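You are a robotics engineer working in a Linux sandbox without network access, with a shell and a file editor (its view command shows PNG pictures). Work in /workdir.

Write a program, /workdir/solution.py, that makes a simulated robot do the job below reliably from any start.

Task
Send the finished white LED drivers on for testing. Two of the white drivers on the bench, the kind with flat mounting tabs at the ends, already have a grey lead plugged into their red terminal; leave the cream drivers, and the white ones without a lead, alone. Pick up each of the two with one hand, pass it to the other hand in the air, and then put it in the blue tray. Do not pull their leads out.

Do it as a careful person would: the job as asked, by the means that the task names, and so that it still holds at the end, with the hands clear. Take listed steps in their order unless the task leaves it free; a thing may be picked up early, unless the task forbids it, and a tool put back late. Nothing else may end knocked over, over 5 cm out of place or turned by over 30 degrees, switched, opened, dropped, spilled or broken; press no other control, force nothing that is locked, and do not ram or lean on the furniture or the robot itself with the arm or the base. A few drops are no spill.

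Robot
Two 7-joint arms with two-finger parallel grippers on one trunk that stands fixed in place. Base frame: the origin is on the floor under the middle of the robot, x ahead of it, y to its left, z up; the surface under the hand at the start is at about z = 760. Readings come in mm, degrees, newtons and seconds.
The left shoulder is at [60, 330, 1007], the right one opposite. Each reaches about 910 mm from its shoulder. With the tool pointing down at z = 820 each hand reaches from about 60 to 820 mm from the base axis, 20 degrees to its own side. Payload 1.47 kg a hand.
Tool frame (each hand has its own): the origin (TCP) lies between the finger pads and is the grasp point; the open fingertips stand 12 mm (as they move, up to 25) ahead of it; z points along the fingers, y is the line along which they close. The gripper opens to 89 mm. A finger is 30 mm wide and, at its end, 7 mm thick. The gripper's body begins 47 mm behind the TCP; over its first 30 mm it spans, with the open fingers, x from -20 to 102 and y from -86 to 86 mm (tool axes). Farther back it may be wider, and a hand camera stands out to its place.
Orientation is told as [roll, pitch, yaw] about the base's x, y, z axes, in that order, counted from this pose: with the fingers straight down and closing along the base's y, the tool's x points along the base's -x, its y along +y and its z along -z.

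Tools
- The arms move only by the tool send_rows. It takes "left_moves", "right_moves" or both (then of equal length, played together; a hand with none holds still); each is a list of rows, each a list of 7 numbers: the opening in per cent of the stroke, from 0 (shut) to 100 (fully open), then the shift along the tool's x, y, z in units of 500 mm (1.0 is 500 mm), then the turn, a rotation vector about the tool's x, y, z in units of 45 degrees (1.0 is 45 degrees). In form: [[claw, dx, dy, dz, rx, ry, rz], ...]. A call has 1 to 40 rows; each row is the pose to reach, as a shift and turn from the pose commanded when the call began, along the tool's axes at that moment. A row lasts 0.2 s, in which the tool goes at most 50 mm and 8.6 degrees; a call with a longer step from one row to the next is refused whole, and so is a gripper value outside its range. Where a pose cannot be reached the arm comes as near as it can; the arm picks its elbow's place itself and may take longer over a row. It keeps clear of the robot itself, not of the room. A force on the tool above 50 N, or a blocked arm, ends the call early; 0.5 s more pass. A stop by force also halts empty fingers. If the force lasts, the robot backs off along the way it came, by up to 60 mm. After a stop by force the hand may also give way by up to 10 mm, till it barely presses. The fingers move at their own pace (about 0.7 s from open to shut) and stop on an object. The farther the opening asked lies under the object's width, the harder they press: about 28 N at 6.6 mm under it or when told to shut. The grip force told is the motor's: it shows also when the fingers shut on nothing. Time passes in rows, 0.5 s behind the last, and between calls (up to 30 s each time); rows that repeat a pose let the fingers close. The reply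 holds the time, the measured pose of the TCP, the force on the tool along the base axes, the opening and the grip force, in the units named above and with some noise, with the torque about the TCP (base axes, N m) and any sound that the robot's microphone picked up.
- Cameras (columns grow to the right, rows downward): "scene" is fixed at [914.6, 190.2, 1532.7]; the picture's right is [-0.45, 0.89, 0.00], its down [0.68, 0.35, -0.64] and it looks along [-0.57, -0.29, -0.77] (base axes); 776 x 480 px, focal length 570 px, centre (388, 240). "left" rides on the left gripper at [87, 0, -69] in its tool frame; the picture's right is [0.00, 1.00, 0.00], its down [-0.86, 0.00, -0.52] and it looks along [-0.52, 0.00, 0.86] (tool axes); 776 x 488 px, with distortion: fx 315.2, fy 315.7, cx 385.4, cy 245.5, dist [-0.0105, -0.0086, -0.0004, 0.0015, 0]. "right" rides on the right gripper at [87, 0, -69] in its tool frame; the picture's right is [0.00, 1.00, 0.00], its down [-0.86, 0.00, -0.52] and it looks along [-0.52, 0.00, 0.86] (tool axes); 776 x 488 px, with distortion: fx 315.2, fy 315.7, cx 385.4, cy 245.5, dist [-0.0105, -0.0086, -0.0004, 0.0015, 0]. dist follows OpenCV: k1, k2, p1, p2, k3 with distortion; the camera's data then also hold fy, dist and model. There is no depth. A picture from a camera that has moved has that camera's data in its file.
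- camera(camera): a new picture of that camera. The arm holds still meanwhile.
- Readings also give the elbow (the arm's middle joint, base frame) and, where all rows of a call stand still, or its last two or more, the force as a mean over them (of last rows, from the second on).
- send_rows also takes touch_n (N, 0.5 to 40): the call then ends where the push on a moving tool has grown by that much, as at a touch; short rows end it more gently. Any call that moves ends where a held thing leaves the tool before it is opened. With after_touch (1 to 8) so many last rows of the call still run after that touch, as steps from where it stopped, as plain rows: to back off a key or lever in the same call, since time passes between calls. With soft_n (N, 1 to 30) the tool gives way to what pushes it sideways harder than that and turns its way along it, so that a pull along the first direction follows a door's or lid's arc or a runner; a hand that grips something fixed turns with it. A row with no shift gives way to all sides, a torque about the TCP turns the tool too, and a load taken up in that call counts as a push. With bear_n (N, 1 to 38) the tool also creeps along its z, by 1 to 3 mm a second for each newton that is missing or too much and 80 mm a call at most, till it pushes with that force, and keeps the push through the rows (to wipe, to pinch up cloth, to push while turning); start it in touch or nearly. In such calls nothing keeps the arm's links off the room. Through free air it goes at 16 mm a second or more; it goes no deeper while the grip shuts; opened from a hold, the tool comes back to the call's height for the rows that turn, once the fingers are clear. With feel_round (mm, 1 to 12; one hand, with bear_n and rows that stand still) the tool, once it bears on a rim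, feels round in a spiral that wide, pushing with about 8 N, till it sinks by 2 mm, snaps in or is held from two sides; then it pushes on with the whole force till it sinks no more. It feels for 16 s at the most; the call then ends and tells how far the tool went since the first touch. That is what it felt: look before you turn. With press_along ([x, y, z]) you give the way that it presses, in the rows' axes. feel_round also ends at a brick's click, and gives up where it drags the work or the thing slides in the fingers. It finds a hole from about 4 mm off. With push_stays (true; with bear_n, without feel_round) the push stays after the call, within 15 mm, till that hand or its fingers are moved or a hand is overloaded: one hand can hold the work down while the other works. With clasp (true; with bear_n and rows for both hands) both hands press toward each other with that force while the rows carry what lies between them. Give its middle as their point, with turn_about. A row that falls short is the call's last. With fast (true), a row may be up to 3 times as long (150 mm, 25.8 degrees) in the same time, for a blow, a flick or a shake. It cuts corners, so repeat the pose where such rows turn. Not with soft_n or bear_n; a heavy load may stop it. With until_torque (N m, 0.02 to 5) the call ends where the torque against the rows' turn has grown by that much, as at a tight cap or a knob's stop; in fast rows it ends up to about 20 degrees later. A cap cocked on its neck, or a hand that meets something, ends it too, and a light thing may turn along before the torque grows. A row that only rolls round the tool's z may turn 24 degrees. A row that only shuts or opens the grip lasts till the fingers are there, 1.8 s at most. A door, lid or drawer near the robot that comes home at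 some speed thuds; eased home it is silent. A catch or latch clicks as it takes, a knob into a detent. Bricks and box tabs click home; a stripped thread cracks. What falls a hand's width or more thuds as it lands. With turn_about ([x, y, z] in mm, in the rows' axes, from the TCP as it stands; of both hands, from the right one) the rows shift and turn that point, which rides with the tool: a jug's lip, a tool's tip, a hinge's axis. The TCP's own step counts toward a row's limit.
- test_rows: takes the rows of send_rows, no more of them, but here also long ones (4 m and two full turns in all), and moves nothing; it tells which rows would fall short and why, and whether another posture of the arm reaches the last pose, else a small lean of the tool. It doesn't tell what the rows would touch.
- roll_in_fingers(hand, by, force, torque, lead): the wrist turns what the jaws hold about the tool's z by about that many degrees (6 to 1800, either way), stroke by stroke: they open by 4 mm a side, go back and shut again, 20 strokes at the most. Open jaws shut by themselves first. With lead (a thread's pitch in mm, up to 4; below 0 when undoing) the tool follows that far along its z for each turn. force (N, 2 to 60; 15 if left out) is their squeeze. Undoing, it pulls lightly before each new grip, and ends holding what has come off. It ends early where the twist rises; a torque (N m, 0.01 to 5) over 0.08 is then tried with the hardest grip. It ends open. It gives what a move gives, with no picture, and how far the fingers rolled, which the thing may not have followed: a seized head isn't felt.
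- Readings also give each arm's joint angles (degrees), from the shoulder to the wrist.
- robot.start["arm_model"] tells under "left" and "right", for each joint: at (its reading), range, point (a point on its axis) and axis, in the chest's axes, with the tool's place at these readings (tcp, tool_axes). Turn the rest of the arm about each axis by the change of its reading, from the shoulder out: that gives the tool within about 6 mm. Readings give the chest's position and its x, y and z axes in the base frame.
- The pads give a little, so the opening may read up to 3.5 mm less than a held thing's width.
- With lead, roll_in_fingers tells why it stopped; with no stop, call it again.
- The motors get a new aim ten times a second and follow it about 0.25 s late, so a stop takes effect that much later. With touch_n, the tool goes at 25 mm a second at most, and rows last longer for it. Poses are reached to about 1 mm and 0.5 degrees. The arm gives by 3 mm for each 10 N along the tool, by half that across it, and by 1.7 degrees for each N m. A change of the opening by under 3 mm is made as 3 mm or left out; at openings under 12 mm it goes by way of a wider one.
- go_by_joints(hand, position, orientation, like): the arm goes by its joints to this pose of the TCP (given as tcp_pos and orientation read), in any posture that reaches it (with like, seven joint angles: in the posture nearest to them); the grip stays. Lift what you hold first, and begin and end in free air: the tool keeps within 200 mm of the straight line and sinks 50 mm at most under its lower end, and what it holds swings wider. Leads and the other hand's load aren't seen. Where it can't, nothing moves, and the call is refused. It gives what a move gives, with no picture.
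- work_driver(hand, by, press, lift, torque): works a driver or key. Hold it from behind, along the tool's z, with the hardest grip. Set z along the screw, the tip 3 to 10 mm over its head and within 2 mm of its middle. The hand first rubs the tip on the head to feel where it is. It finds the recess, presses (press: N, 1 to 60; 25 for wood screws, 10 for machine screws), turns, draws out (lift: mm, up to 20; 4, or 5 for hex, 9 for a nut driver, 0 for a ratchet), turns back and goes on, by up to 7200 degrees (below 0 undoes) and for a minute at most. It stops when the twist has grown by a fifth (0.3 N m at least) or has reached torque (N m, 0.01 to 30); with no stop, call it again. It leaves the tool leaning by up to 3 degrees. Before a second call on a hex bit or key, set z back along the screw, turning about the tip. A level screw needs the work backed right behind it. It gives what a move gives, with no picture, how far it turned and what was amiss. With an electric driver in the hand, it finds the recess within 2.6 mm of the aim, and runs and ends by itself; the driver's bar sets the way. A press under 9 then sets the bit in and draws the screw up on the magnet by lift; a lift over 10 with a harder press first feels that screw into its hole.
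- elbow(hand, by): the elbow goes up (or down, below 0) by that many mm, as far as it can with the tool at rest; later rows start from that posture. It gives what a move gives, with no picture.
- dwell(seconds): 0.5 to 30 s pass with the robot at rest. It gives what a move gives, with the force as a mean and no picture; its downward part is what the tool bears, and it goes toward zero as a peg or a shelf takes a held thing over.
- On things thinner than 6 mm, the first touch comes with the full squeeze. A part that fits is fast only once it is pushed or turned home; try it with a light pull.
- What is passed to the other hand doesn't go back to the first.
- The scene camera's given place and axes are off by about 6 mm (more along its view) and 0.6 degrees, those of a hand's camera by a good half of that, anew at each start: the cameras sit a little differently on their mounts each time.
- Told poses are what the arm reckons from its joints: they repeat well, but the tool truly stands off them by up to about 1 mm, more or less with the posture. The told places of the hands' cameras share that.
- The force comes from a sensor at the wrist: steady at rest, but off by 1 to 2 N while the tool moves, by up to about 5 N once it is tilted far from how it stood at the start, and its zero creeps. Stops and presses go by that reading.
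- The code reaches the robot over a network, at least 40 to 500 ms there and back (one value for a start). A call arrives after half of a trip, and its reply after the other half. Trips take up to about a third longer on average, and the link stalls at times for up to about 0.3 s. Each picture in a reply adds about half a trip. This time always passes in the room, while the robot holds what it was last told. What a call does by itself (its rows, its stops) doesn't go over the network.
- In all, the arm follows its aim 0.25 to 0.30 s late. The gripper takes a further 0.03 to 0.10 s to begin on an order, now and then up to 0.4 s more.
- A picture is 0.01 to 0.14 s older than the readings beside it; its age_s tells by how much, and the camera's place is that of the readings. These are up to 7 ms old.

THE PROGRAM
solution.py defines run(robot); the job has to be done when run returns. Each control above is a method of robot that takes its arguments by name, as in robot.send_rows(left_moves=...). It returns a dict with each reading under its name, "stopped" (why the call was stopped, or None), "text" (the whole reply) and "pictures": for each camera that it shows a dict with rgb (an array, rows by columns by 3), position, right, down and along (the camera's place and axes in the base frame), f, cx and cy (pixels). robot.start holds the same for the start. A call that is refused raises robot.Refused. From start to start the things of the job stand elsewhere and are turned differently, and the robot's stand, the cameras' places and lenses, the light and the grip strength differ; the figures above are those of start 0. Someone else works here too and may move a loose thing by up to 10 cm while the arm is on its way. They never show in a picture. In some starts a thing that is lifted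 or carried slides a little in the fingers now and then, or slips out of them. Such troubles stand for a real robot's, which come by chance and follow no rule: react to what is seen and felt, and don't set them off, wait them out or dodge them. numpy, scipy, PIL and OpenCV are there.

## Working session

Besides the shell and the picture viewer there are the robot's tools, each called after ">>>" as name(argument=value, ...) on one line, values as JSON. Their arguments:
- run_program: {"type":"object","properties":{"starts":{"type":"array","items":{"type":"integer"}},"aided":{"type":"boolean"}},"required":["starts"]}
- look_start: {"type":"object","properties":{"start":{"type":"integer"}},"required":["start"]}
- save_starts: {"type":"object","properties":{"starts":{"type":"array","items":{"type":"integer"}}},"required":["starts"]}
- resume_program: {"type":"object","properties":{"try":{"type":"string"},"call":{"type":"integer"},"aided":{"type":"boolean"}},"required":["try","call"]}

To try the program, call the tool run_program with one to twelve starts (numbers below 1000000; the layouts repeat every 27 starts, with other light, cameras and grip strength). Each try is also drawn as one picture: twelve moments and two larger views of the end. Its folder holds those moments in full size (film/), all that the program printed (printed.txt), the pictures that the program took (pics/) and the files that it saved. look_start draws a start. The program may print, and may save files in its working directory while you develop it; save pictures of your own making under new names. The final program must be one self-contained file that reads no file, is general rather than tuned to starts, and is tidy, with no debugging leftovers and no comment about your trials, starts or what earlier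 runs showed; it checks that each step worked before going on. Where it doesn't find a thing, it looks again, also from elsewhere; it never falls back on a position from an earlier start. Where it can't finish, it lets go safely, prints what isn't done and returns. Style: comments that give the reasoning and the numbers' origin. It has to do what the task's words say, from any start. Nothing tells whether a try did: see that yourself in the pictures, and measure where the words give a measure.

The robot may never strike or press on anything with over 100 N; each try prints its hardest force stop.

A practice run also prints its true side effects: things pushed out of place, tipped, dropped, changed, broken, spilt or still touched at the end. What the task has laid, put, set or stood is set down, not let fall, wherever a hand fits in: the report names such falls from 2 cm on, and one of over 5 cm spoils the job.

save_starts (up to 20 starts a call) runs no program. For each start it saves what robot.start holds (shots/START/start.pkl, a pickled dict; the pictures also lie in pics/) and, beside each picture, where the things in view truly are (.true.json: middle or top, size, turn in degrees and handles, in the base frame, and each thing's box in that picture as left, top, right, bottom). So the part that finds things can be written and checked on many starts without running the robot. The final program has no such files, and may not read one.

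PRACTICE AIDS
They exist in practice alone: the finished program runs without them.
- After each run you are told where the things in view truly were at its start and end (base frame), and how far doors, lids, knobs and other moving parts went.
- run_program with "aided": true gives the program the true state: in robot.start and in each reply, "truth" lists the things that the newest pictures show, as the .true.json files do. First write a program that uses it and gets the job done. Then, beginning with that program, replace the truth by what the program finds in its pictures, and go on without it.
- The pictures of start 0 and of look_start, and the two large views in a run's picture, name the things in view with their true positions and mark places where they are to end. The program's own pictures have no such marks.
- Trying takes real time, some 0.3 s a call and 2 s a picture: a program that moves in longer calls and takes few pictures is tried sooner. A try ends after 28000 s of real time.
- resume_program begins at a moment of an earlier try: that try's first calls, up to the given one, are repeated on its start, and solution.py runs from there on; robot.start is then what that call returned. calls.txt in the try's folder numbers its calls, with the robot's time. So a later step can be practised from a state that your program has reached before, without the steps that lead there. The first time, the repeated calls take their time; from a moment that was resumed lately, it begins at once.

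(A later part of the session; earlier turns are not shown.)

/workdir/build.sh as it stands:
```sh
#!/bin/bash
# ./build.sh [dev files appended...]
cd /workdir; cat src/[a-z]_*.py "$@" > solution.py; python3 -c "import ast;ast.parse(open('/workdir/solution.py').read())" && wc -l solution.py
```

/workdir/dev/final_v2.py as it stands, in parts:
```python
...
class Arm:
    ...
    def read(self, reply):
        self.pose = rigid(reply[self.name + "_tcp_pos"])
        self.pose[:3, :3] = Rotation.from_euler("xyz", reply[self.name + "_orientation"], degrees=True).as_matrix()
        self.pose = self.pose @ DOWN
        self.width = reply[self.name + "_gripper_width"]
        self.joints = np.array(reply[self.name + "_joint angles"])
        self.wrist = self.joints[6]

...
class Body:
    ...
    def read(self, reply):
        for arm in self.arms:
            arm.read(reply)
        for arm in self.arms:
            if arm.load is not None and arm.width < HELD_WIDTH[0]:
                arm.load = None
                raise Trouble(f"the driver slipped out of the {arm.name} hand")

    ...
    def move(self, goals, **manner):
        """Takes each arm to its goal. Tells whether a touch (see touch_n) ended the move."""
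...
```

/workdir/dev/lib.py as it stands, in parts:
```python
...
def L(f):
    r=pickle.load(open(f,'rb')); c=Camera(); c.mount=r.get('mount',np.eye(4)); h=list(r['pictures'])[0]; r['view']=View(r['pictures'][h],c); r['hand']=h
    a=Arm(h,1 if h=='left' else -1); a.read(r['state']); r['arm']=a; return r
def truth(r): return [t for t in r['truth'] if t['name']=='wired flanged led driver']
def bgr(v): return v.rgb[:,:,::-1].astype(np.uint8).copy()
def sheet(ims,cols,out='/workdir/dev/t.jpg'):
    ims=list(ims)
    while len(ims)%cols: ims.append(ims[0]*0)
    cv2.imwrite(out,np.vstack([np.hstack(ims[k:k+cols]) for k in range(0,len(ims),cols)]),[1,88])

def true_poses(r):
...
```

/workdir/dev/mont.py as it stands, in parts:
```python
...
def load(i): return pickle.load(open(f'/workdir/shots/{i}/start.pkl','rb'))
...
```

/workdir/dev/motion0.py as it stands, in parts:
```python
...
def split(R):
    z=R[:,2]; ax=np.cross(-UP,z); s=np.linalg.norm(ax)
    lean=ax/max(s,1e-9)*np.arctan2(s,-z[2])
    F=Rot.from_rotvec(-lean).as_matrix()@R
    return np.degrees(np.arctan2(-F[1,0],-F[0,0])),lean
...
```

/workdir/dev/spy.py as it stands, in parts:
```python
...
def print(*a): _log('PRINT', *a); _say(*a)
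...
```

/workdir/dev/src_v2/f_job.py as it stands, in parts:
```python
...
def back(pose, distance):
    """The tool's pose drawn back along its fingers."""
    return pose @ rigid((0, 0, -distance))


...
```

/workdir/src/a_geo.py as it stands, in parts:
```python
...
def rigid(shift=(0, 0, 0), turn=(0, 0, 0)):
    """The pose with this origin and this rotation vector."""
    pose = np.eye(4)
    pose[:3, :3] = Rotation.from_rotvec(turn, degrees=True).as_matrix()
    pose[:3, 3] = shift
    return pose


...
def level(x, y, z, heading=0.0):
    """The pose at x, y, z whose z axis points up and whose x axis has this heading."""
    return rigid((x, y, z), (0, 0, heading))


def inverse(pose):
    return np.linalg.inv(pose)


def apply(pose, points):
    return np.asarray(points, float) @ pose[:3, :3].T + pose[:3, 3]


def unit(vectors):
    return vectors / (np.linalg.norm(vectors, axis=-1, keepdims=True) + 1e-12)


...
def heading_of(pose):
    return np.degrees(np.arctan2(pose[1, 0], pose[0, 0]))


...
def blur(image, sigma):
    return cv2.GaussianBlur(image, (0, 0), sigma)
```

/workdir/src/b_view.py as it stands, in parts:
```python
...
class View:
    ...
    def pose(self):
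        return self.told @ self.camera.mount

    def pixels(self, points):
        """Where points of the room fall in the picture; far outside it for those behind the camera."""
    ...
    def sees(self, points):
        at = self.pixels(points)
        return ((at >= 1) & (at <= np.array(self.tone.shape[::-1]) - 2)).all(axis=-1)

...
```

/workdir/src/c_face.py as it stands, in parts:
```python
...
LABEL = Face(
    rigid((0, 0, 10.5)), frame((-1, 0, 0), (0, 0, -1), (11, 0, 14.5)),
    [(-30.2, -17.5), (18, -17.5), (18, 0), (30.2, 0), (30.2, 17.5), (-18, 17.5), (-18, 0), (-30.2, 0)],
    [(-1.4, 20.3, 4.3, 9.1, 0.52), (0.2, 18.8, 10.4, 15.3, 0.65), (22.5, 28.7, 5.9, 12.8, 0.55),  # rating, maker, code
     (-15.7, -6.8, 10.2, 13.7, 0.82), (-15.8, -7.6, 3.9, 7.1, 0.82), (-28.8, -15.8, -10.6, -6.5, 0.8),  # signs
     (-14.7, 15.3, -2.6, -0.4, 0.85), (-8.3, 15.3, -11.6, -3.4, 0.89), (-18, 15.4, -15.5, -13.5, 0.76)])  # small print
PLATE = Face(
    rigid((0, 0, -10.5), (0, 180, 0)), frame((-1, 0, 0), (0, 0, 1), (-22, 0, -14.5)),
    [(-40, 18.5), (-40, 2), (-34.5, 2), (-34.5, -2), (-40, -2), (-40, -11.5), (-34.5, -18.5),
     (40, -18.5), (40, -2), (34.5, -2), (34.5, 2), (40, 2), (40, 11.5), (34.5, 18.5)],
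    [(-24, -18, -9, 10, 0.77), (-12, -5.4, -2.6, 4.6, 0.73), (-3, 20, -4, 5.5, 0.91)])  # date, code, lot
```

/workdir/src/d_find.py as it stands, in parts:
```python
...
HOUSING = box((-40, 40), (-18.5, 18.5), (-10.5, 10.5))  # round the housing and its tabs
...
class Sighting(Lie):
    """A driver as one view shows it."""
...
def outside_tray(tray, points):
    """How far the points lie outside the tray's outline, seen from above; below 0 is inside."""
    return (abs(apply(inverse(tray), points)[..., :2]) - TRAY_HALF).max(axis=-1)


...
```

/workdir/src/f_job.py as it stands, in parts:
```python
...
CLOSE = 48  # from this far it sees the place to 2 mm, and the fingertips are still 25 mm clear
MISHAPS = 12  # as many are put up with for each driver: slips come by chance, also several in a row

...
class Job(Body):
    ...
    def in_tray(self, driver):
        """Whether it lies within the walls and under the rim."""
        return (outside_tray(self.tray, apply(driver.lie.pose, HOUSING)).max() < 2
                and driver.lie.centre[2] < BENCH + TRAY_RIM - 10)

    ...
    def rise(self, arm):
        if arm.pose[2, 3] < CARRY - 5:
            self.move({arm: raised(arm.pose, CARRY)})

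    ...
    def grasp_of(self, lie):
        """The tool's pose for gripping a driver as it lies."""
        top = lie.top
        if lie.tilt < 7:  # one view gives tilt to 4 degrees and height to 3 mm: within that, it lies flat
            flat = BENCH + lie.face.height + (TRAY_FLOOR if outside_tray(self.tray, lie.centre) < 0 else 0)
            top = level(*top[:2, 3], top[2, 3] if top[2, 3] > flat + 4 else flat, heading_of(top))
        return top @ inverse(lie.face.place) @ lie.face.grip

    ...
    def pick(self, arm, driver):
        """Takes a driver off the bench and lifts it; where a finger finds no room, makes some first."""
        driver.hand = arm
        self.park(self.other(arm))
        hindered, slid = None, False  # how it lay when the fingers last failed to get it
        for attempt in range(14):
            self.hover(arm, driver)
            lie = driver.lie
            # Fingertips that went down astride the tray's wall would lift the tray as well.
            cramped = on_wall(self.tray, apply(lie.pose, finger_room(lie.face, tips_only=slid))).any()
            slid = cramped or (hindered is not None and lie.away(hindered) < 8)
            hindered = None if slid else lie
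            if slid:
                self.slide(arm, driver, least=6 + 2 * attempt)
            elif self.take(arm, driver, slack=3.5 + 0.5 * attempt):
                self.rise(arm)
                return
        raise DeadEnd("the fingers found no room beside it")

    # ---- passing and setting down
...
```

```bash
cd /workdir; for r in 031_start118 028_start104; do echo == $r; awk '{printf "%s:%s%s ", $1,$2,substr($4,1,1)}' runs/$r/calls.txt | cut -c1-1300; echo; ls runs/$r/pics | grep png | tr '\n' ' '; echo; python3 - <<EOF
import json,glob,numpy as np
for f in sorted(glob.glob('/workdir/runs/$r/pics/*_left.json')):
    j=json.load(open(f)); print(f[-13:-10], np.round(j['position']).astype(int).tolist(), end='; ')
print()
EOF
done
```

```text
== 031_start118
1:0.2c 2:0.8c 3:3.1s 4:3.5c 5:4.1c 6:8.2s 7:8.6c 8:9.2c 9:12.9s 10:13.3c 11:14.0c 12:27.8s 13:31.9g 14:34.6s 15:38.0s 16:38.5c 17:42.5s 18:43.1c 19:45.2s 20:47.5s 21:49.0s 22:52.7s 23:53.2c 24:57.2s 25:59.7s 26:61.9s 27:63.2s 28:67.1s 29:67.5c 30:71.5s 31:71.9c 32:74.1s 33:76.5s 34:79.4s 35:81.5s 36:84.0s 37:87.8s 38:88.4c 39:90.4s 40:92.7s 41:95.0s 42:96.7s 43:98.4s 44:102.0s 45:104.1s 46:104.6c 47:107.1s 48:107.5c 49:109.1s 50:111.6s 51:113.8s 52:115.6s 53:117.1s 54:119.0s 55:120.6s 56:121.1c 57:124.1s 58:128.7s 59:131.9s 60:132.3c 61:136.4s 62:136.9c 63:139.2s 64:141.5s 65:143.8s 66:145.6s 67:147.4s 68:149.1s 69:153.7s 70:156.3s 71:156.7c 72:160.7s 73:161.1c 74:165.1s 75:165.5c 76:177.8s 77:178.2c 78:182.4s 79:182.9c 80:185.2s 81:187.6s 82:189.3s 83:191.6s 84:196.3s 85:200.0s 86:200.5c 87:202.5s 88:204.9s 89:207.2s 90:208.9s 91:210.6s 92:214.4s 93:218.0s 94:221.5s 95:221.9c 96:224.4s 97:224.8c 98:226.4s 99:228.9s 100:231.1s 101:232.8s 102:234.3s 103:236.3s 104:237.7s 105:238.2c 106:242.3s 107:245.6s 

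000_left.png 000_right.png 000_scene.png 001_left.png 002_right.png 004_left.png 005_right.png 008_left.png 009_right.png 011_left.png 013_right.png 020_left.png 023_left.png 029_left.png 037_left.png 040_left.png 049_left.png 059_right.png 061_right.png 072_right.png 077_left.png 080_left.png 091_left.png 093_left.png 096_left.png 099_left.png 101_left.png 110_left.png 120_right.png 123_right.png 132_right.png 
000 [353, 149, 1078]; 001 [353, 149, 1078]; 004 [436, 186, 1049]; 008 [536, 115, 1049]; 011 [606, 215, 1051]; 020 [508, 75, 965]; 023 [509, 73, 903]; 029 [509, 73, 964]; 037 [494, 79, 965]; 040 [496, 79, 902]; 049 [583, 10, 981]; 077 [496, 160, 969]; 080 [493, 160, 902]; 091 [624, 256, 1051]; 093 [561, 150, 1050]; 096 [456, 212, 1050]; 099 [490, 165, 974]; 101 [476, 139, 887]; 110 [582, 10, 981]; 
== 028_start104
1:0.2c 2:0.6c 3:2.6s 4:2.8c 5:3.1c 6:6.8s 7:7.0c 8:7.4c 9:11.1s 10:11.3c 11:11.6c 12:28.7s 13:32.6g 14:35.1s 15:38.2s 16:38.5c 17:42.3s 18:42.5c 19:44.5s 20:46.5s 21:47.9s 22:51.3s 23:51.6c 24:55.6s 25:57.7s 26:59.7s 27:60.8s 28:62.0s 29:65.5s 30:65.8c 31:69.5s 32:69.8c 33:71.8s 34:73.9s 35:75.6s 36:77.6s 37:79.9s 38:83.6s 39:83.8c 40:85.7s 41:87.8s 42:89.9s 43:91.5s 44:93.0s 45:96.5s 46:98.7s 47:98.9c 48:101.5s 49:101.7c 50:103.0s 51:105.4s 52:107.3s 53:108.9s 54:110.2s 55:112.0s 56:113.3s 57:113.5c 58:115.6s 59:120.0s 60:123.1s 61:123.3c 62:127.1s 63:127.3c 64:129.4s 65:131.5s 66:133.6s 67:135.3s 68:136.9s 69:138.4s 70:142.7s 71:145.4s 72:145.7c 73:149.3s 74:149.5c 75:153.0s 76:153.2c 77:165.8s 78:168.6s 79:168.8c 80:172.6s 81:172.8c 82:174.8s 83:177.0s 84:178.7s 85:180.7s 86:184.8s 87:188.4s 88:188.6c 89:190.3s 90:192.4s 91:194.2s 92:195.9s 93:197.5s 94:201.0s 95:204.4s 96:207.5s 97:207.7c 98:210.0s 99:210.2c 100:211.5s 101:213.9s 102:215.9s 103:217.4s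 104:218.9s 105:220.6s 106:221.9s 107:222.2c 108:224.8g 109:228.2s 110:231.4s 

000_left.png 000_right.png 000_scene.png 001_left.png 002_right.png 004_left.png 005_right.png 008_left.png 009_right.png 011_left.png 012_right.png 019_left.png 022_left.png 028_left.png 037_left.png 040_left.png 049_left.png 059_right.png 061_right.png 072_right.png 077_left.png 080_left.png 091_left.png 093_left.png 096_left.png 100_left.png 102_left.png 111_left.png 122_right.png 124_right.png 133_right.png 
000 [367, 97, 1114]; 001 [367, 97, 1114]; 004 [436, 185, 1049]; 008 [536, 115, 1050]; 011 [607, 216, 1050]; 019 [556, 24, 965]; 022 [558, 23, 903]; 028 [558, 22, 965]; 037 [544, 29, 965]; 040 [545, 28, 903]; 049 [631, 10, 980]; 077 [543, 109, 965]; 080 [543, 109, 903]; 091 [676, 196, 1049]; 093 [607, 97, 1049]; 096 [505, 166, 1050]; 100 [544, 112, 975]; 102 [538, 86, 889]; 111 [631, 10, 981]; 
```

View /workdir/runs/031_start118/film.png

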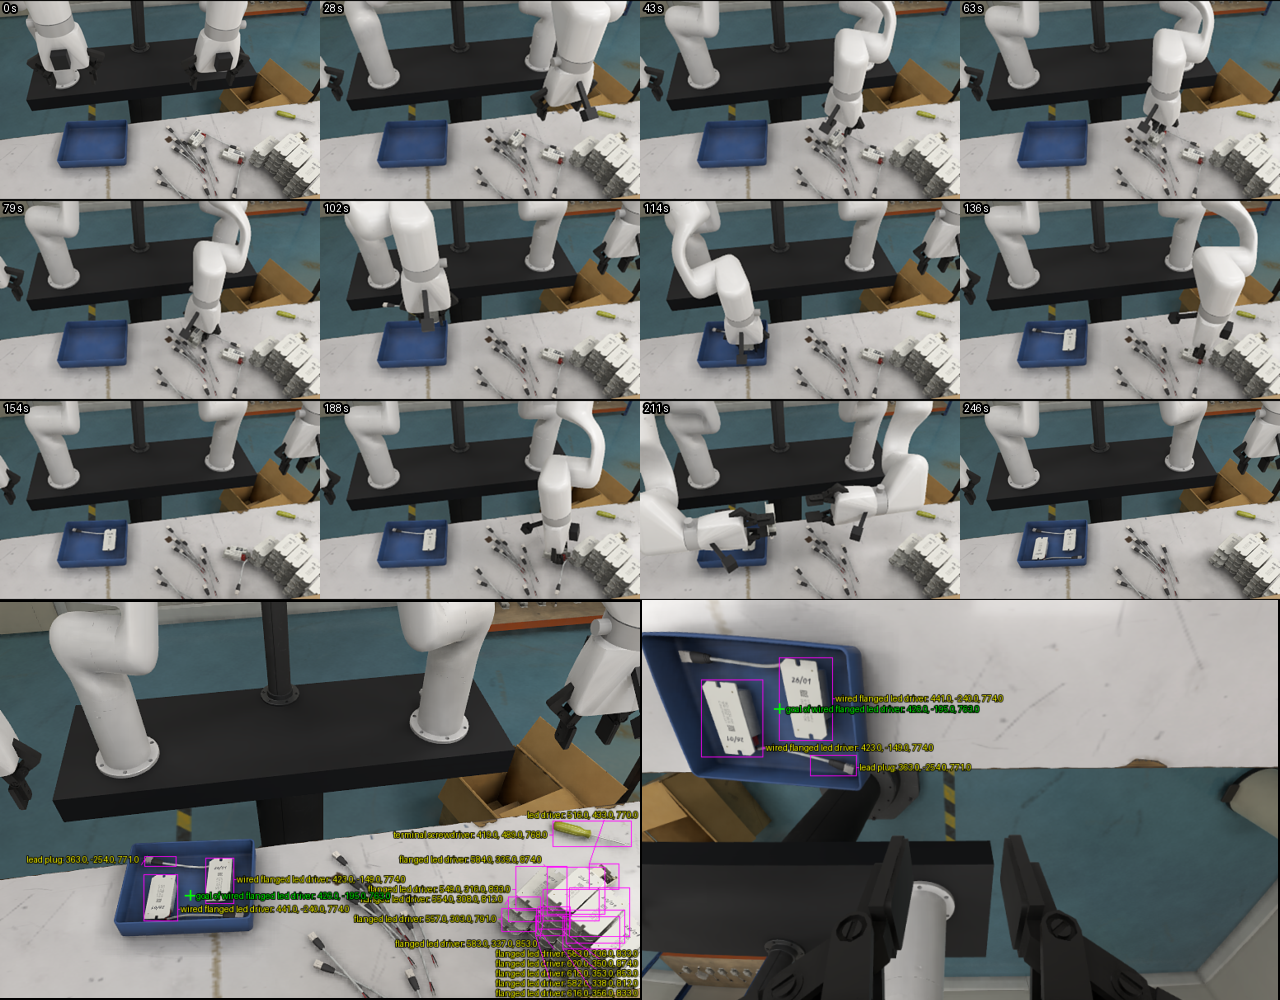

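```bash
cd /workdir; ls runs/031_start118/film; python3 - <<'EOF'
import cv2,glob,numpy as np
fs=sorted(glob.glob('/workdir/runs/031_start118/film/*.png')); ims=[]
for k in (6,8,9,11):
    im=cv2.imread(fs[k]); h,w=im.shape[:2]
    c=cv2.resize(im[int(.62*h):int(.98*h),int(.66*w):int(.95*w)],(560,440),interpolation=cv2.INTER_CUBIC)
    cv2.putText(c,fs[k].split('/')[-1],(5,20),0,0.7,(0,0,255),2); ims.append(c)
cv2.imwrite('/workdir/dev/t.jpg',np.vstack([np.hstack(ims[:2]),np.hstack(ims[2:])]))
EOF
```

```text
00_0s.png
01_28s.png
02_43s.png
03_63s.png
04_79s.png
05_102s.png
06_114s.png
07_136s.png
08_154s.png
09_188s.png
10_211s.png
11_246s.png
```

View /workdir/dev/t.jpg

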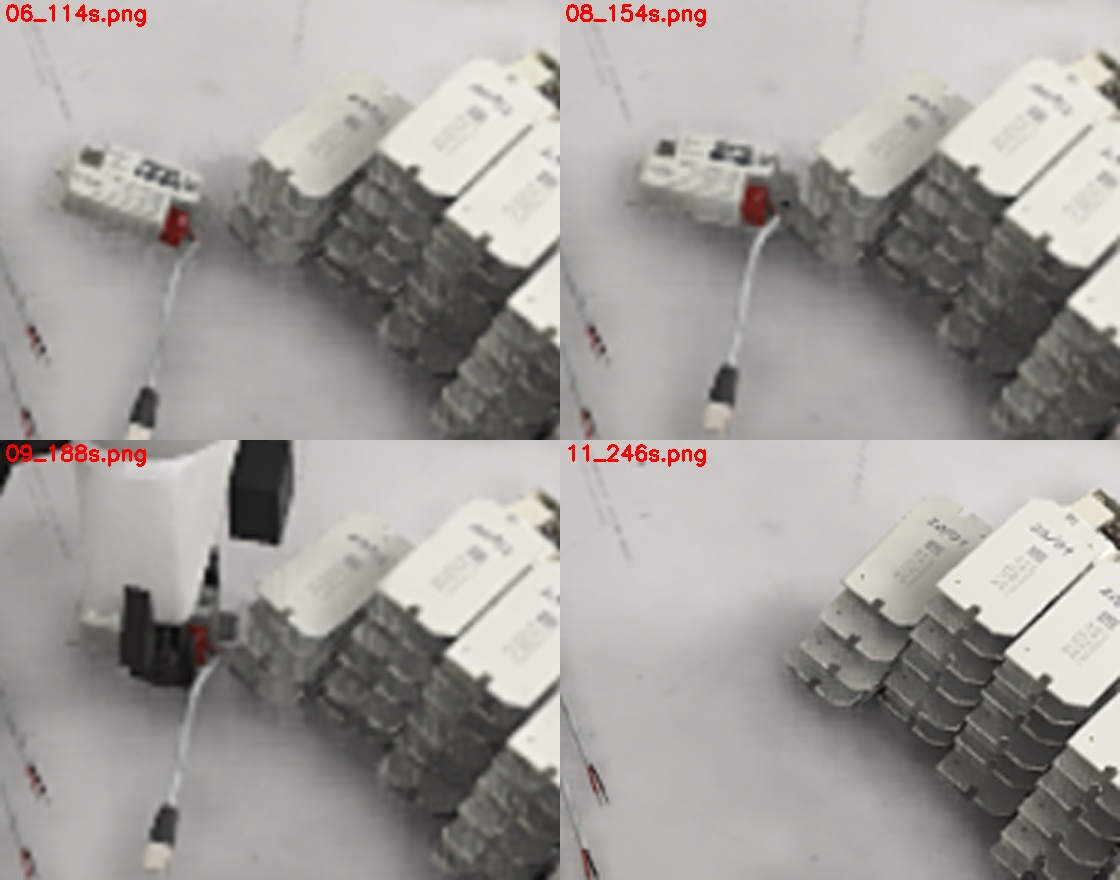

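```bash
cd /workdir; python3 - <<'EOF'
p='src/f_job.py'; s=open(p).read()
old='''slack=3.5 + 0.5 * attempt):
                self.rise(arm)
'''
new='''slack=3.5 + 0.5 * attempt):
                if driver.lie.tilt >= FLAT:  # lifted straight up, a tab could catch on what it is propped against
                    self.move({arm: back(arm.pose, 80)})
                self.rise(arm)
'''
assert old in s; s=s.replace(old,new)
old="        if lie.tilt < 7:  # one view gives tilt to 4 degrees and height to 3 mm: within that, it lies flat\n"
assert old in s; s=s.replace(old,"        if lie.tilt < FLAT:  # likewise on the bench or the tray's floor, if within the 3 mm that a view gives\n")
old="MISHAPS = 12"
s=s.replace(old,"FLAT = 7  # one view gives a tilt to about 4 degrees, so a driver that shows less than this lies flat\n"+old,1)
open(p,'w').write(s)
EOF
cat > dev/resume.py <<'EOF'

_fa = Job.find_all
def _fa2(self):
    _fa(self)
    for d in self.drivers:
        if self.in_tray(d): d.done = d.laid = d.passed = True
    self.meeting = (np.clip(np.mean([d.lie.centre[0] for d in self.drivers if not d.done]) - 38, 480, 595), self.meeting[1])
Job.find_all = _fa2
EOF
./build.sh dev/spy.py dev/resume.py
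```

```text
1267 solution.py
```

>>> resume_program(try="031_start118", call=69, aided=true)

```text
start 118: the program ran to its end; ended at 478 s after 109 calls; force stops 0; side effects: none; picture: runs/032_start118/film.png
truly, at the start (base frame, mm): wired flanged led driver middle [455.0, 127.0, 770.0], turned -137.0 degrees; tray wired top [426.0, -195.0, 763.0], turned -96.0 degrees; wired flanged led driver middle [532.0, 222.0, 770.0], turned 147.0 degrees; terminal release button middle [443.0, 153.0, 775.0], slid to -0.0 (shut 0.0, open 2.0); output lead middle [452.0, 166.0, 772.0], turned -137.0 degrees; lead cable middle [472.0, 195.0, 772.0], turned to 1.6 degrees (shut 0.0, open 75.0); lead plug middle [462.0, 86.0, 769.0], turned to -1.4 degrees (shut 0.0, open 75.0); lead plug middle [492.0, 144.0, 764.0], turned to -0.9 degrees (shut 0.0, open 75.0); lead cable middle [511.0, 105.0, 767.0], turned to -1.2 degrees (shut 0.0, open 75.0); lead cable middle [448.0, 74.0, 762.0], turned to -0.6 degrees (shut 0.0, open 75.0); lead plug middle [453.0, 64.0, 766.0], turned to -0.2 degrees (shut 0.0, open 75.0); lead cable middle [499.0, 90.0, 765.0], turned to -0.2 degrees (shut 0.0, open 75.0); output lead middle [486.0, 88.0, 762.0], turned -68.0 degrees; flanged led driver middle [555.0, 302.0, 833.0], turned 27.0 degrees; lead plug middle [482.0, 55.0, 768.0], turned to -0.5 degrees (shut 0.0, open 75.0); lead cable middle [523.0, 88.0, 768.0], turned to -1.0 degrees (shut 0.0, open 75.0)
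truly, at the end (base frame, mm): wired flanged led driver middle [409.0, -237.0, 774.0], turned -97.0 degrees; tray wired top [426.0, -195.0, 763.0], turned -96.0 degrees; wired flanged led driver middle [443.0, -151.0, 774.0], turned 84.0 degrees; flanged led driver middle [584.0, 335.0, 874.0], turned 30.0 degrees; terminal screwdriver middle [419.0, 489.0, 768.0], turned 60.0 degrees; flanged led driver middle [583.0, 337.0, 853.0], turned 30.0 degrees; flanged led driver middle [555.0, 302.0, 833.0], turned 28.0 degrees; flanged led driver middle [583.0, 336.0, 833.0], turned 30.0 degrees; terminal release button middle [514.0, 458.0, 779.0], slid to -0.0 (shut 0.0, open 2.0); flanged led driver middle [620.0, 350.0, 874.0], turned 30.0 degrees; flanged led driver middle [553.0, 305.0, 812.0], turned 28.0 degrees; led driver middle [516.0, 433.0, 770.0], turned -157.0 degrees; flanged led driver middle [618.0, 353.0, 853.0], turned 29.0 degrees; flanged led driver middle [582.0, 338.0, 812.0], turned 31.0 degrees; lead plug middle [463.0, -265.0, 769.0], turned to 0.1 degrees (shut 0.0, open 75.0); flanged led driver middle [554.0, 303.0, 791.0], turned 28.0 degrees
truly, parts that move: terminal release button slides from 0 (shut) to 2 (open) mm: -0 at the start, -0 to -0 on the way, -0 at the end; lead cable turns from 0 (shut) to 75 (open) degrees: 1.6 at the start, 1.6 to 1.6 on the way, 1.6 at the end; lead plug turns from 0 (shut) to 75 (open) degrees: -1.4 at the start, -1.4 to -1.4 on the way, -1.4 at the end; lead plug turns from 0 (shut) to 75 (open) degrees: -0.9 at the start, -0.9 to 0.1 on the way, 0.1 at the end; lead cable turns from 0 (shut) to 75 (open) degrees: -1.2 at the start, -1.2 to -1.2 on the way, -1.2 at the end; lead cable turns from 0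 (shut) to 75 (open) degrees: -0.6 at the start, -0.7 to -0.6 on the way, -0.7 at the end; lead plug turns from 0 (shut) to 75 (open) degrees: -0.2 at the start, -0.2 to -0.2 on the way, -0.2 at the end; lead cable turns from 0 (shut) to 75 (open) degrees: -0.2 at the start, -0.3 to -0.2 on the way, -0.3 at the end
Setback: the driver is not seen lying in the tray.
Setback: the driver is not seen lying in the tray.
Both drivers lie in the tray.
```

>>> resume_program(try="028_start104", call=70, aided=true)

```text
start 104: the program ran to its end; ended at 258 s after 47 calls; force stops 0; side effects: none; picture: runs/033_start104/film.png
truly, at the start (base frame, mm): wired flanged led driver middle [505.0, 77.0, 770.0], turned -137.0 degrees; tray wired top [473.0, -314.0, 763.0], turned -94.0 degrees; wired flanged led driver middle [582.0, 172.0, 770.0], turned 147.0 degrees; terminal release button middle [493.0, 103.0, 775.0], slid to -0.0 (shut 0.0, open 2.0); output lead middle [502.0, 116.0, 772.0], turned -137.0 degrees; TO TEST tray middle [473.0, -314.0, 780.0], turned -94.0 degrees; lead cable middle [522.0, 145.0, 772.0], turned to 1.6 degrees (shut 0.0, open 75.0); lead plug middle [512.0, 36.0, 769.0], turned to -1.4 degrees (shut 0.0, open 75.0); lead plug middle [542.0, 94.0, 764.0], turned to -0.9 degrees (shut 0.0, open 75.0); lead cable middle [498.0, 24.0, 762.0], turned to -0.6 degrees (shut 0.0, open 75.0); lead plug middle [503.0, 14.0, 766.0], turned to -0.2 degrees (shut 0.0, open 75.0); lead plug middle [451.0, 1.0, 764.0], turned to -0.7 degrees (shut 0.0, open 75.0); output lead middle [536.0, 38.0, 762.0], turned -68.0 degrees; lead cable middle [561.0, 55.0, 767.0], turned to -1.2 degrees (shut 0.0, open 75.0); lead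 cable middle [549.0, 40.0, 765.0], turned to -0.2 degrees (shut 0.0, open 75.0); lead plug middle [532.0, 5.0, 768.0], turned to -0.5 degrees (shut 0.0, open 75.0)
truly, at the end (base frame, mm): wired flanged led driver middle [468.0, -268.0, 774.0], turned 86.0 degrees; tray wired top [473.0, -314.0, 763.0], turned -94.0 degrees; wired flanged led driver middle [484.0, -358.0, 774.0], turned -94.0 degrees; lead plug middle [411.0, -375.0, 772.0], turned to -1.2 degrees (shut 0.0, open 75.0); terminal screwdriver middle [469.0, 439.0, 768.0], turned 60.0 degrees; lead cable middle [427.0, -324.0, 771.0], turned to -3.2 degrees (shut 0.0, open 75.0); output lead middle [436.0, -291.0, 773.0], turned 86.0 degrees; TO TEST tray middle [473.0, -314.0, 780.0], turned -94.0 degrees; terminal release button middle [512.0, -351.0, 770.0], slid to -0.0 (shut 0.0, open 2.0); output lead middle [516.0, -336.0, 775.0], turned -94.0 degrees; lead cable middle [519.0, -302.0, 774.0], turned to -3.5 degrees (shut 0.0, open 75.0); terminal release button middle [564.0, 408.0, 779.0], slid to -0.0 (shut 0.0, open 2.0); led driver middle [566.0, 383.0, 770.0], turned -157.0 degrees; flanged led driver middle [634.0, 285.0, 874.0], turned 30.0 degrees; flanged led driver middle [633.0, 287.0, 853.0], turned 30.0 degrees; lead plug middle [525.0, -250.0, 773.0], turned to -1.5 degrees (shut 0.0, open 75.0)
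truly, parts that move: terminal release button slides from 0 (shut) to 2 (open) mm: -0 at the start, -0 to -0 on the way, -0 at the end; lead cable turns from 0 (shut) to 75 (open) degrees: 1.6 at the start, 1.5 to 1.6 on the way, 1.5 at the end; lead plug turns from 0 (shut) to 75 (open) degrees: -1.4 at the start, -1.4 to -1.4 on the way, -1.4 at the end; lead plug turns from 0 (shut) to 75 (open) degrees: -0.9 at the start, -0.9 to 0.1 on the way, 0.1 at the end; lead cable turns from 0 (shut) to 75 (open) degrees: -0.6 at the start, -0.6 to -0.6 on the way, -0.6 at the end; lead plug turns from 0 (shut) to 75 (open) degrees: -0.2 at the start, -0.2 to -0.2 on the way, -0.2 at the end; lead plug turns from 0 (shut) to 75 (open) degrees: -0.7 at the start, -0.7 to -0.6 on the way, -0.6 at the end; lead cable turns from 0 (shut) to 75 (open) degrees: -1.2 at the start, -1.2 to -1.2 on the way, -1.2 at the end
Both drivers lie in the tray.
```

```bash
cd /workdir; python3 dev/ev.py 032_start118 | cut -c1-600; echo; awk '/^#/{n=substr($1,2)+0} n<=50' runs/032_start118/log.txt | sed -e 's/ J\[[^]]*\]//g' -e 's/ t=[0-9.]* send//' -e 's/ose now lies.*/TOUCH/' | grep -E 'seen|tray \(|set_down|load' | cut -c1-120 | tail -32; python3 - <<'EOF'
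import pickle,glob
for r in ('033_start104',):
    for f in sorted(glob.glob(f'/workdir/runs/{r}/*.pkl'))[::-1]:
        t=[(u['centre'],u.get('turn')) for u in pickle.load(open(f,'rb')).get('truth',[]) if u['name']=='flanged led driver' and abs(u['centre'][2]-833)<3 and u['centre'][1]<275]
        if t: print(f[-8:],pickle.load(open(f,'rb'))['where'],t); break
EOF
```

```text
08_l:Pt3m88l28e3 08_l:Pt25m61l15e17 09_l:Pt2m91l3e4 10_l:Pt1m9l03e3 #24gripw36.7 #31hand_over #32hand_over #42set_down 
#46 driver is not seen lying in the tray. 17_r:Lt22m69l35e5 17_r:Lt25m77l43e13 20_r:Lt27m74l43e13 20_r:Lt22m67l34e5 20_r:Lt18m71l34e4 26_r:Lt21m85l13e4 26_r:Lt14m89l08e3 26_r:Lt14m86l07e2 26_r:Lt5m72l25e2 26_r:Lt23m66l34e6 27_r:Lt17m92l17e2 28_r:Lt16m89l23e3 #79gripw37.3 #90set_down 31_r:Lt3m78l49e3 31_r:Lt45m75l19e24 31_r:Lt10m71l38e7 31_r:Lt9m72l38e7 31_r:Lt34m74l4e18 
#94 driver is not seen lying in the tray. 34_r:Lt3m85l36e3 34_r:Lt18m76l22e10 34_r:Lt22m67l34e5 34_r:Lt6m75l33e2 34_r:Lt25m76l42e12 37_r:Lt6m76l34e2 37_r:Lt26m77l42e13 37_r:Lt17m77l24e9 37_r:Lt24m66l33e5 37_r:Lt2m85l38e4 
#109 Both drivers lie in the tray.

     seen LABEL [799.8, -349.9, 770.2] hd -172 tilt 1 m 0.75 lead 0.0 err [376.8, -200.9, -3.8]
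     seen LABEL [533.4, 231.5, 783.9] hd 55 tilt 21 m 0.85 lead 0.12 err [2.4, 1.5, 2.9]
     seen LABEL [534.0, 231.5, 785.1] hd 54 tilt 23 m 0.83 lead 0.12 err [3.0, 1.5, 4.1]
     seen LABEL [531.1, 232.1, 779.2] hd 57 tilt 14 m 0.89 lead 0.08 err [0.1, 2.1, -1.8]
     seen LABEL [531.1, 232.1, 779.1] hd 58 tilt 14 m 0.89 lead 0.08 err [0.1, 2.1, -1.9]
     seen LABEL [531.4, 231.7, 780.3] hd 57 tilt 16 m 0.86 lead 0.07 err [0.4, 1.7, -0.7]
     seen LABEL [531.5, 231.6, 780.5] hd 57 tilt 16 m 0.86 lead 0.07 err [0.5, 1.6, -0.5]
     seen PLATE [420.0, -147.0, 770.1] hd 174 tilt 1 m 0.92 lead 0.21 err [-3.0, 2.0, -3.9]
     seen PLATE [420.3, -147.3, 770.2] hd 174 tilt 1 m 0.92 lead 0.21 err [-2.7, 1.7, -3.8]
     seen LABEL [799.1, -348.9, 771.0] hd -173 tilt 2 m 0.81 lead 0.0 err [376.1, -199.9, -3.0]
     seen LABEL [783.7, -334.2, 786.7] hd -179 tilt 9 m 0.68 lead 0.0 err [360.7, -185.2, 12.7]
     seen PLATE [425.3, -146.7, 778.0] hd 175 tilt 9 m 0.85 lead 0.27 err [2.3, 2.3, 4.0]
     seen PLATE [434.8, -142.5, 797.3] hd 176 tilt 21 m 0.7 lead 0.15 err [11.8, 6.5, 23.3]
     seen LABEL [799.8, -349.9, 770.2] hd -172 tilt 1 m 0.75 lead 0.0 err [376.8, -200.9, -3.8]
     seen LABEL [792.1, -345.9, 775.3] hd -175 tilt 4 m 0.7 lead 0.0 err [369.1, -196.9, 1.3]
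     seen PLATE [422.9, -147.4, 771.2] hd 174 tilt 3 m 0.76 lead 0.0 err [-0.1, 1.6, -2.8]
     seen PLATE [423.0, -147.4, 770.8] hd 174 tilt 3 m 0.76 lead 0.0 err [-0.0, 1.6, -3.2]
     seen PLATE [423.4, -147.4, 772.0] hd 174 tilt 3 m 0.88 lead 0.28 err [0.4, 1.6, -2.0]
     seen PLATE [432.8, -151.7, 787.4] hd 175 tilt 25 m 0.61 lead 0.15 err [9.8, -2.7, 13.4]
     seen PLATE [422.4, -147.3, 770.7] hd 174 tilt 2 m 0.91 lead 0.3 err [-0.6, 1.7, -3.3]
     seen PLATE [422.6, -147.4, 771.9] hd 174 tilt 1 m 0.9 lead 0.03 err [-0.4, 1.6, -2.1]
     load ([-22.4, 0.0, 16.0], [0.0, -2.0, 0.0])
     tray ([427.0, -194.3], 83.9)
     load ([9.5, -0.6, 16.2], [0.0, -0.0, -0.0])
     tray ([427.1, -193.8], 83.5)
#39 place>set_down r[398.1,-236.4,849.9][0,1,173] w35.6 F[0,0,-0] 
#40 place>set_down r[397.3,-236.3,814.5][-0,0,174] w35.6 F[0,-0,0] 
#41 place>set_down r[398,-235.8,790.5][-0,0,174] w35.6 F[-0,-0,1] TOUCH
#42 place>set_down>grip r[397.9,-235.7,790.4][-0,0,174] w44.8 F[-0,-0,0] 
#43 place>set_down r[397.8,-235.7,838.5][-0,0,174] w44.8 F[-0,-0,0] 
     tray ([426.9, -194.6], 84.1)
PRINT Setback: the driver is not seen lying in the tray.
09_l.pkl pick>take [([605.0, 252.0, 833.0], None)]
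```

```bash
cd /workdir; awk '/^#/{n=substr($1,2)+0} (n>=44&&n<=46)||(n>=76&&n<=94)' runs/032_start118/log.txt | sed -e 's/ J\[[^]]*\]//g' -e 's/ t=[0-9.]* send//' -e 's/ose now lies.*/TOUCH/' | cut -c1-120; python3 - <<'EOF'
exec(open('/workdir/dev/lib.py').read())
ims=[]
for n in ('14_r','31_r'):
    r=L(f'/workdir/runs/032_start118/{n}.pkl'); ims.append(cv2.resize(bgr(r['view'])[60:340,200:580],None,fx=1.7,fy=1.7)); print(n,r['where'],[t['centre'] for t in truth(r)])
sheet(ims,2)
EOF
```

```text
#44 place>view_tray>rise r[397.3,-235.9,950.3][-0,0,174] w44.8 F[-0,-0,0] 
#45 place>view_tray r[427.7,-192.9,949.4][0,0,174] w44.8 F[-0,-0,-0] 
#46 pic 14_r place>view_tray
     tray ([426.9, -194.6], 84.1)
PRINT Setback: the driver is not seen lying in the tray.
#76 pic 28_r pick>take
     seen LABEL [531.1, 233.0, 779.9] hd 57 tilt 16 m 0.89 lead 0.23 err [0.1, 3.0, -1.1]
#77 pick>take r[531.1,232.4,826.5][-0,-16,57] w44.0 F[-1,-0,-0] 
#78 pick>take r[534.4,238.5,796.1][-0,-16,57] w44.0 F[-1,0,0] 
#79 pick>take>grip r[534.9,238.5,796.2][0,-15,57] w37.3 F[-1,0,0] 
#80 pick r[523.4,220.5,873.4][0,-16,57] w37.3 F[-0,0,-0] 
#81 pick>rise r[523.3,220.6,950.2][0,-16,57] w37.3 F[-1,-0,-0] 
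#82 place>view_tray r[472.7,2.5,949.9][-3,7,-147] w36.7 F[-0,-0,-1] 
#83 place>view_tray r[425.9,-194.9,949.8][0,0,-6] w36.7 F[-0,-0,-0] 
#84 pic 29_r place>view_tray
     tray ([424.8, -193.9], 83.9)
     load ([11.2, 0.0, 17.7], [0.0, -9.0, 0.0])
#85 place r[467.9,-153.2,848.5][-0,8,-6] w36.7 F[-0,-0,-0] 
#86 pic 30_r place
     tray ([424.5, -194.6], 83.6)
#87 place>set_down r[457.8,-153,848.8][0,9,-7] w36.7 F[-0,-0,-1] 
#88 place>set_down r[457.7,-152.6,815.1][-0,9,-6] w36.7 F[-1,0,-1] 
#89 place>set_down r[458.7,-153.2,791.4][0,9,-6] w36.7 F[-1,-0,0] TOUCH
#90 place>set_down>grip r[458.7,-153.1,791.4][0,9,-6] w44.0 F[-1,-0,-0] 
#91 place>set_down r[465.5,-154.5,839.1][0,9,-6] w44.0 F[-0,-0,0] 
#92 place>view_tray>rise r[466,-154.3,949.4][0,9,-6] w44.0 F[-0,-0,0] 
#93 place>view_tray r[423.7,-194.9,949.9][-0,-0,-6] w44.0 F[-0,-0,0] 
#94 pic 31_r place>view_tray
     tray ([425.0, -193.9], 83.7)
     seen LABEL [409.7, -236.3, 770.9] hd 173 tilt 3 m 0.78 lead 0.49 err [0.7, 0.7, -3.1]
     seen LABEL [407.0, -235.4, 797.4] hd -177 tilt 45 m 0.75 lead 0.19 err [-2.0, 1.6, 23.4]
     seen LABEL [406.1, -233.3, 779.8] hd 172 tilt 10 m 0.71 lead 0.38 err [-2.9, 3.7, 5.8]
     seen LABEL [406.3, -233.4, 779.3] hd 172 tilt 9 m 0.72 lead 0.38 err [-2.7, 3.6, 5.3]
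     seen LABEL [407.2, -235.7, 792.3] hd 180 tilt 34 m 0.74 lead 0.4 err [-1.8, 1.3, 18.3]
PRINT Setback: the driver is not seen lying in the tray.
14_r place>view_tray [[409.0, -237.0, 774.0], [531.0, 230.0, 781.0]]
31_r place>view_tray [[409.0, -237.0, 774.0], [443.0, -151.0, 774.0]]
```

View /workdir/dev/t.jpg

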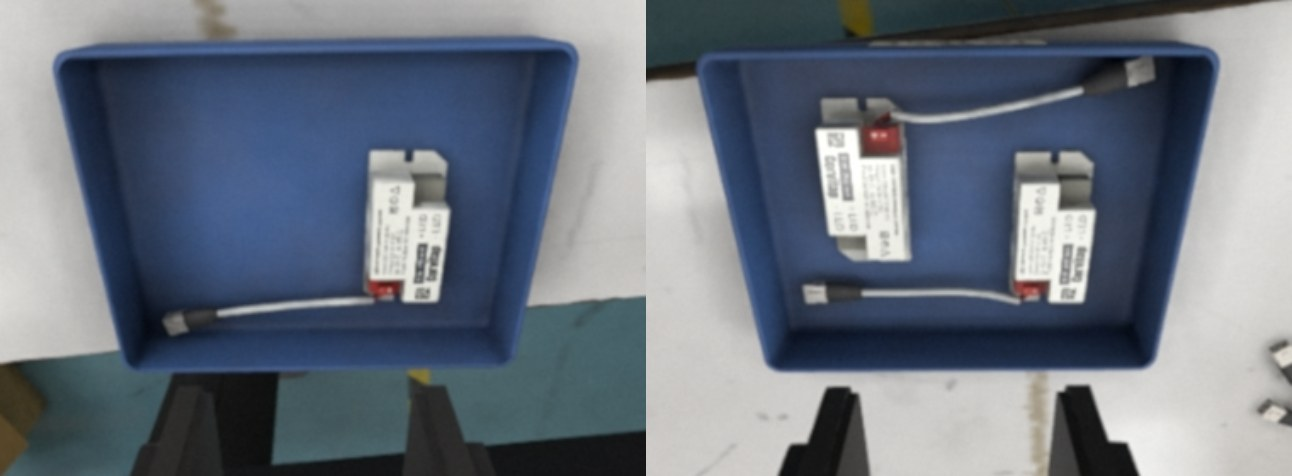

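```bash
cd /workdir; awk '/^#/{n=substr($1,2)+0} (n>=46&&n<=75)' runs/032_start118/log.txt | sed -e 's/ J\[[^]]*\]//g' -e 's/ t=[0-9.]* send//' -e 's/ w[0-9.]* F\[[^]]*\]//g' | grep -v -E 'lead 0.0 err \[3' | cut -c1-105
```

```text
#46 pic 14_r place>view_tray
     tray ([426.9, -194.6], 84.1)
PRINT Setback: the driver is not seen lying in the tray.
#47 draw_back>park r[399.4,-400.6,1001][-0,-0,180] 
#48 find_again>survey r[449.5,-194.3,978.8][0,0,174] 
#49 pic 15_r find_again>survey
#50 find_again>survey r[449.9,-194.4,979.7][0,0,-97] 
#51 pic 16_r find_again>survey
#52 find_again>survey r[449.9,-194.9,980][-0,-0,-7] 
#53 pic 17_r find_again>survey
     tray ([425.4, -194.4], 83.8)
     seen LABEL [406.1, -238.9, 776.9] hd 173 tilt 22 m 0.69 lead 0.35 err [-2.9, -1.9, 2.9]
     seen LABEL [408.7, -237.0, 786.6] hd 177 tilt 25 m 0.77 lead 0.43 err [-0.3, 0.0, 12.6]
#54 find_again>survey r[450,-194.5,980][0,-0,-7] 
#55 pic 18_r find_again>survey
#56 find_again>survey r[450.3,-194.6,980.6][-0,0,-97] 
#57 pic 19_r find_again>survey
#58 find_again>survey r[450.3,-194.9,979.7][0,-0,173] 
#59 pic 20_r find_again>survey
     tray ([425.5, -194.4], 83.9)
     seen LABEL [409.0, -237.0, 787.3] hd 177 tilt 27 m 0.74 lead 0.43 err [-0.0, -0.0, 13.3]
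     seen LABEL [405.9, -238.8, 777.6] hd 172 tilt 22 m 0.67 lead 0.34 err [-3.1, -1.8, 3.6]
     seen LABEL [406.1, -239.2, 775.1] hd 173 tilt 18 m 0.71 lead 0.34 err [-2.9, -2.2, 1.1]
     seen LABEL [407.5, -237.4, 777.6] hd 173 tilt 11 m 0.61 lead 0.34 err [-1.5, -0.4, 3.6]
#60 find_again>sweeps>survey l[520.5,199.6,980.3][0,0,-170] r[519.9,-200,980][0,-0,170] 
#61 pic 21_l find_again>sweeps>survey
#62 pic 22_r find_again>sweeps>survey
#63 find_again>sweeps>survey l[519.7,200.2,980.1][0,-0,100] r[519.8,-199.3,980.2][0,-0,-100] 
#64 pic 23_l find_again>sweeps>survey
#65 pic 24_r find_again>sweeps>survey
#66 find_again>sweeps>survey l[519.9,200.7,979.7][0,-0,10] r[519.6,-200.3,979.6][0,-0,-10] 
#67 pic 25_l find_again>sweeps>survey
#68 pic 26_r find_again>sweeps>survey
     tray ([425.8, -194.3], 83.6)
     seen LABEL [533.2, 231.5, 783.9] hd 55 tilt 21 m 0.85 lead 0.13 err [2.2, 1.5, 2.9]
     seen LABEL [531.0, 232.2, 779.4] hd 57 tilt 14 m 0.89 lead 0.08 err [0.0, 2.2, -1.6]
     seen LABEL [531.6, 231.9, 779.5] hd 57 tilt 14 m 0.86 lead 0.07 err [0.6, 1.9, -1.5]
     seen LABEL [406.7, -237.2, 773.5] hd 173 tilt 5 m 0.72 lead 0.25 err [-2.3, -0.2, -0.5]
     seen LABEL [407.7, -238.3, 779.3] hd 171 tilt 23 m 0.66 lead 0.34 err [-1.3, -1.3, 5.3]
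#69 pick>park l[457.1,304.5,990.2][-0,0,99] 
#70 pick>park l[399.7,399.7,1000.4][0,-0,-180] 
#71 pick>hover r[502.6,-5,964.8][0,-0,-160] 
#72 pick>hover r[485.6,179.6,949.3][0,0,58] 
#73 pick>hover r[533.9,236.3,906.3][-1,-10,58] 
#74 pic 27_r pick>hover>look_again
     seen LABEL [530.1, 232.0, 780.9] hd 57 tilt 17 m 0.92 lead 0.17 err [-0.9, 2.0, -0.1]
#75 pick>take r[526.9,224.4,843.5][1,-17,57] 
```

```bash
cd /workdir; cat > dev/traytest.py <<'EOF'
exec(open('/workdir/dev/lib.py').read())
from multiprocessing import Pool
import os
cv2.setNumThreads(1)
def variants(v):
    rgb=v.rgb; m=rgb.mean(2); ex=np.maximum(rgb[...,2]-rgb[...,1]-0.1*m,0)
    return dict(mean=m, max=rgb.max(2), b1=m+1.0*ex, b15=m+1.5*ex, b2=m+2.0*ex, b25=m+2.5*ex)
def one(f):
    try: r=L(f)
    except Exception: return []
    if not r.get('truth') or r.get('tray') is None: return []
    out=[]; v=r['view']
    for c,R in true_poses(r):
        if R is None or outside_tray(r['tray'],c)>-10 or c[2]>778 or abs(R[2,2])<0.97: continue
        P=np.eye(4); P[:3,:3]=R; P[:3,3]=c; face=LABEL if R[2,2]>0 else PLATE
        px=v.pixels(apply(P,HOUSING))
        if not v.sees(apply(P,HOUSING)).all() or px[:,1].max()>275: continue
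        if unit(v.pose[:3,3]-c)[2]<0.8: continue
        P=level(*c,heading_of(P@face.place))@inverse(face.place) if face is LABEL else level(*c,heading_of(P@face.place))@rigid(turn=(0,180,0))
        rng=np.random.default_rng(0); G=rigid(rng.normal(0,1.5,3))@P@rigid(turn=rng.normal(0,1.5,3))
        res={}
        for k,im in variants(v).items():
            v.tone=np.log(blur(im.astype(np.float32),0.6)+10)
            s=Sighting(face,G@face.place,v); res[k]=(s.match,np.linalg.norm(s.centre-c),s.tilt)
        out.append((face is LABEL,f,res))
    return out
if __name__=='__main__':
    fs=sorted(glob.glob('/workdir/runs/02[2-9]_*/*_r.pkl')+glob.glob('/workdir/runs/03*/*_r.pkl'))
    with Pool(os.cpu_count()) as p: rs=sum(p.map(one,fs,8),[])
    for lab in (True,False):
        sel=[r for r in rs if r[0]==lab]; print('LABEL' if lab else 'PLATE',len(sel))
        for k in sel[0][2]:
            a=np.array([r[2][k] for r in sel]); print(f'  {k:5s} match p5/25/50 {np.percentile(a[:,0],[5,25,50]).round(2)}  <.68: {(a[:,0]<.68).sum()}  err>8: {(a[:,1]>8).sum()} tilt>10: {(a[:,2]>10).sum()}')
EOF
OMP_NUM_THREADS=1 OPENBLAS_NUM_THREADS=1 timeout 500 python3 dev/traytest.py
```

```text
LABEL 43
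  mean  match p5/25/50 [0.43 0.6  0.67]  <.68: 23  err>8: 18 tilt>10: 31
  max   match p5/25/50 [0.45 0.64 0.7 ]  <.68: 17  err>8: 15 tilt>10: 28
  b1    match p5/25/50 [0.43 0.61 0.68]  <.68: 22  err>8: 15 tilt>10: 26
  b15   match p5/25/50 [0.44 0.61 0.68]  <.68: 21  err>8: 14 tilt>10: 25
  b2    match p5/25/50 [0.44 0.64 0.69]  <.68: 17  err>8: 12 tilt>10: 23
  b25   match p5/25/50 [0.43 0.64 0.69]  <.68: 17  err>8: 10 tilt>10: 21
PLATE 19
  mean  match p5/25/50 [0.89 0.91 0.92]  <.68: 0  err>8: 0 tilt>10: 0
  max   match p5/25/50 [0.9  0.93 0.93]  <.68: 0  err>8: 0 tilt>10: 0
  b1    match p5/25/50 [0.9  0.93 0.93]  <.68: 0  err>8: 0 tilt>10: 0
  b15   match p5/25/50 [0.91 0.93 0.93]  <.68: 0  err>8: 0 tilt>10: 0
  b2    match p5/25/50 [0.91 0.93 0.94]  <.68: 0  err>8: 0 tilt>10: 0
  b25   match p5/25/50 [0.91 0.93 0.94]  <.68: 0  err>8: 0 tilt>10: 0
```

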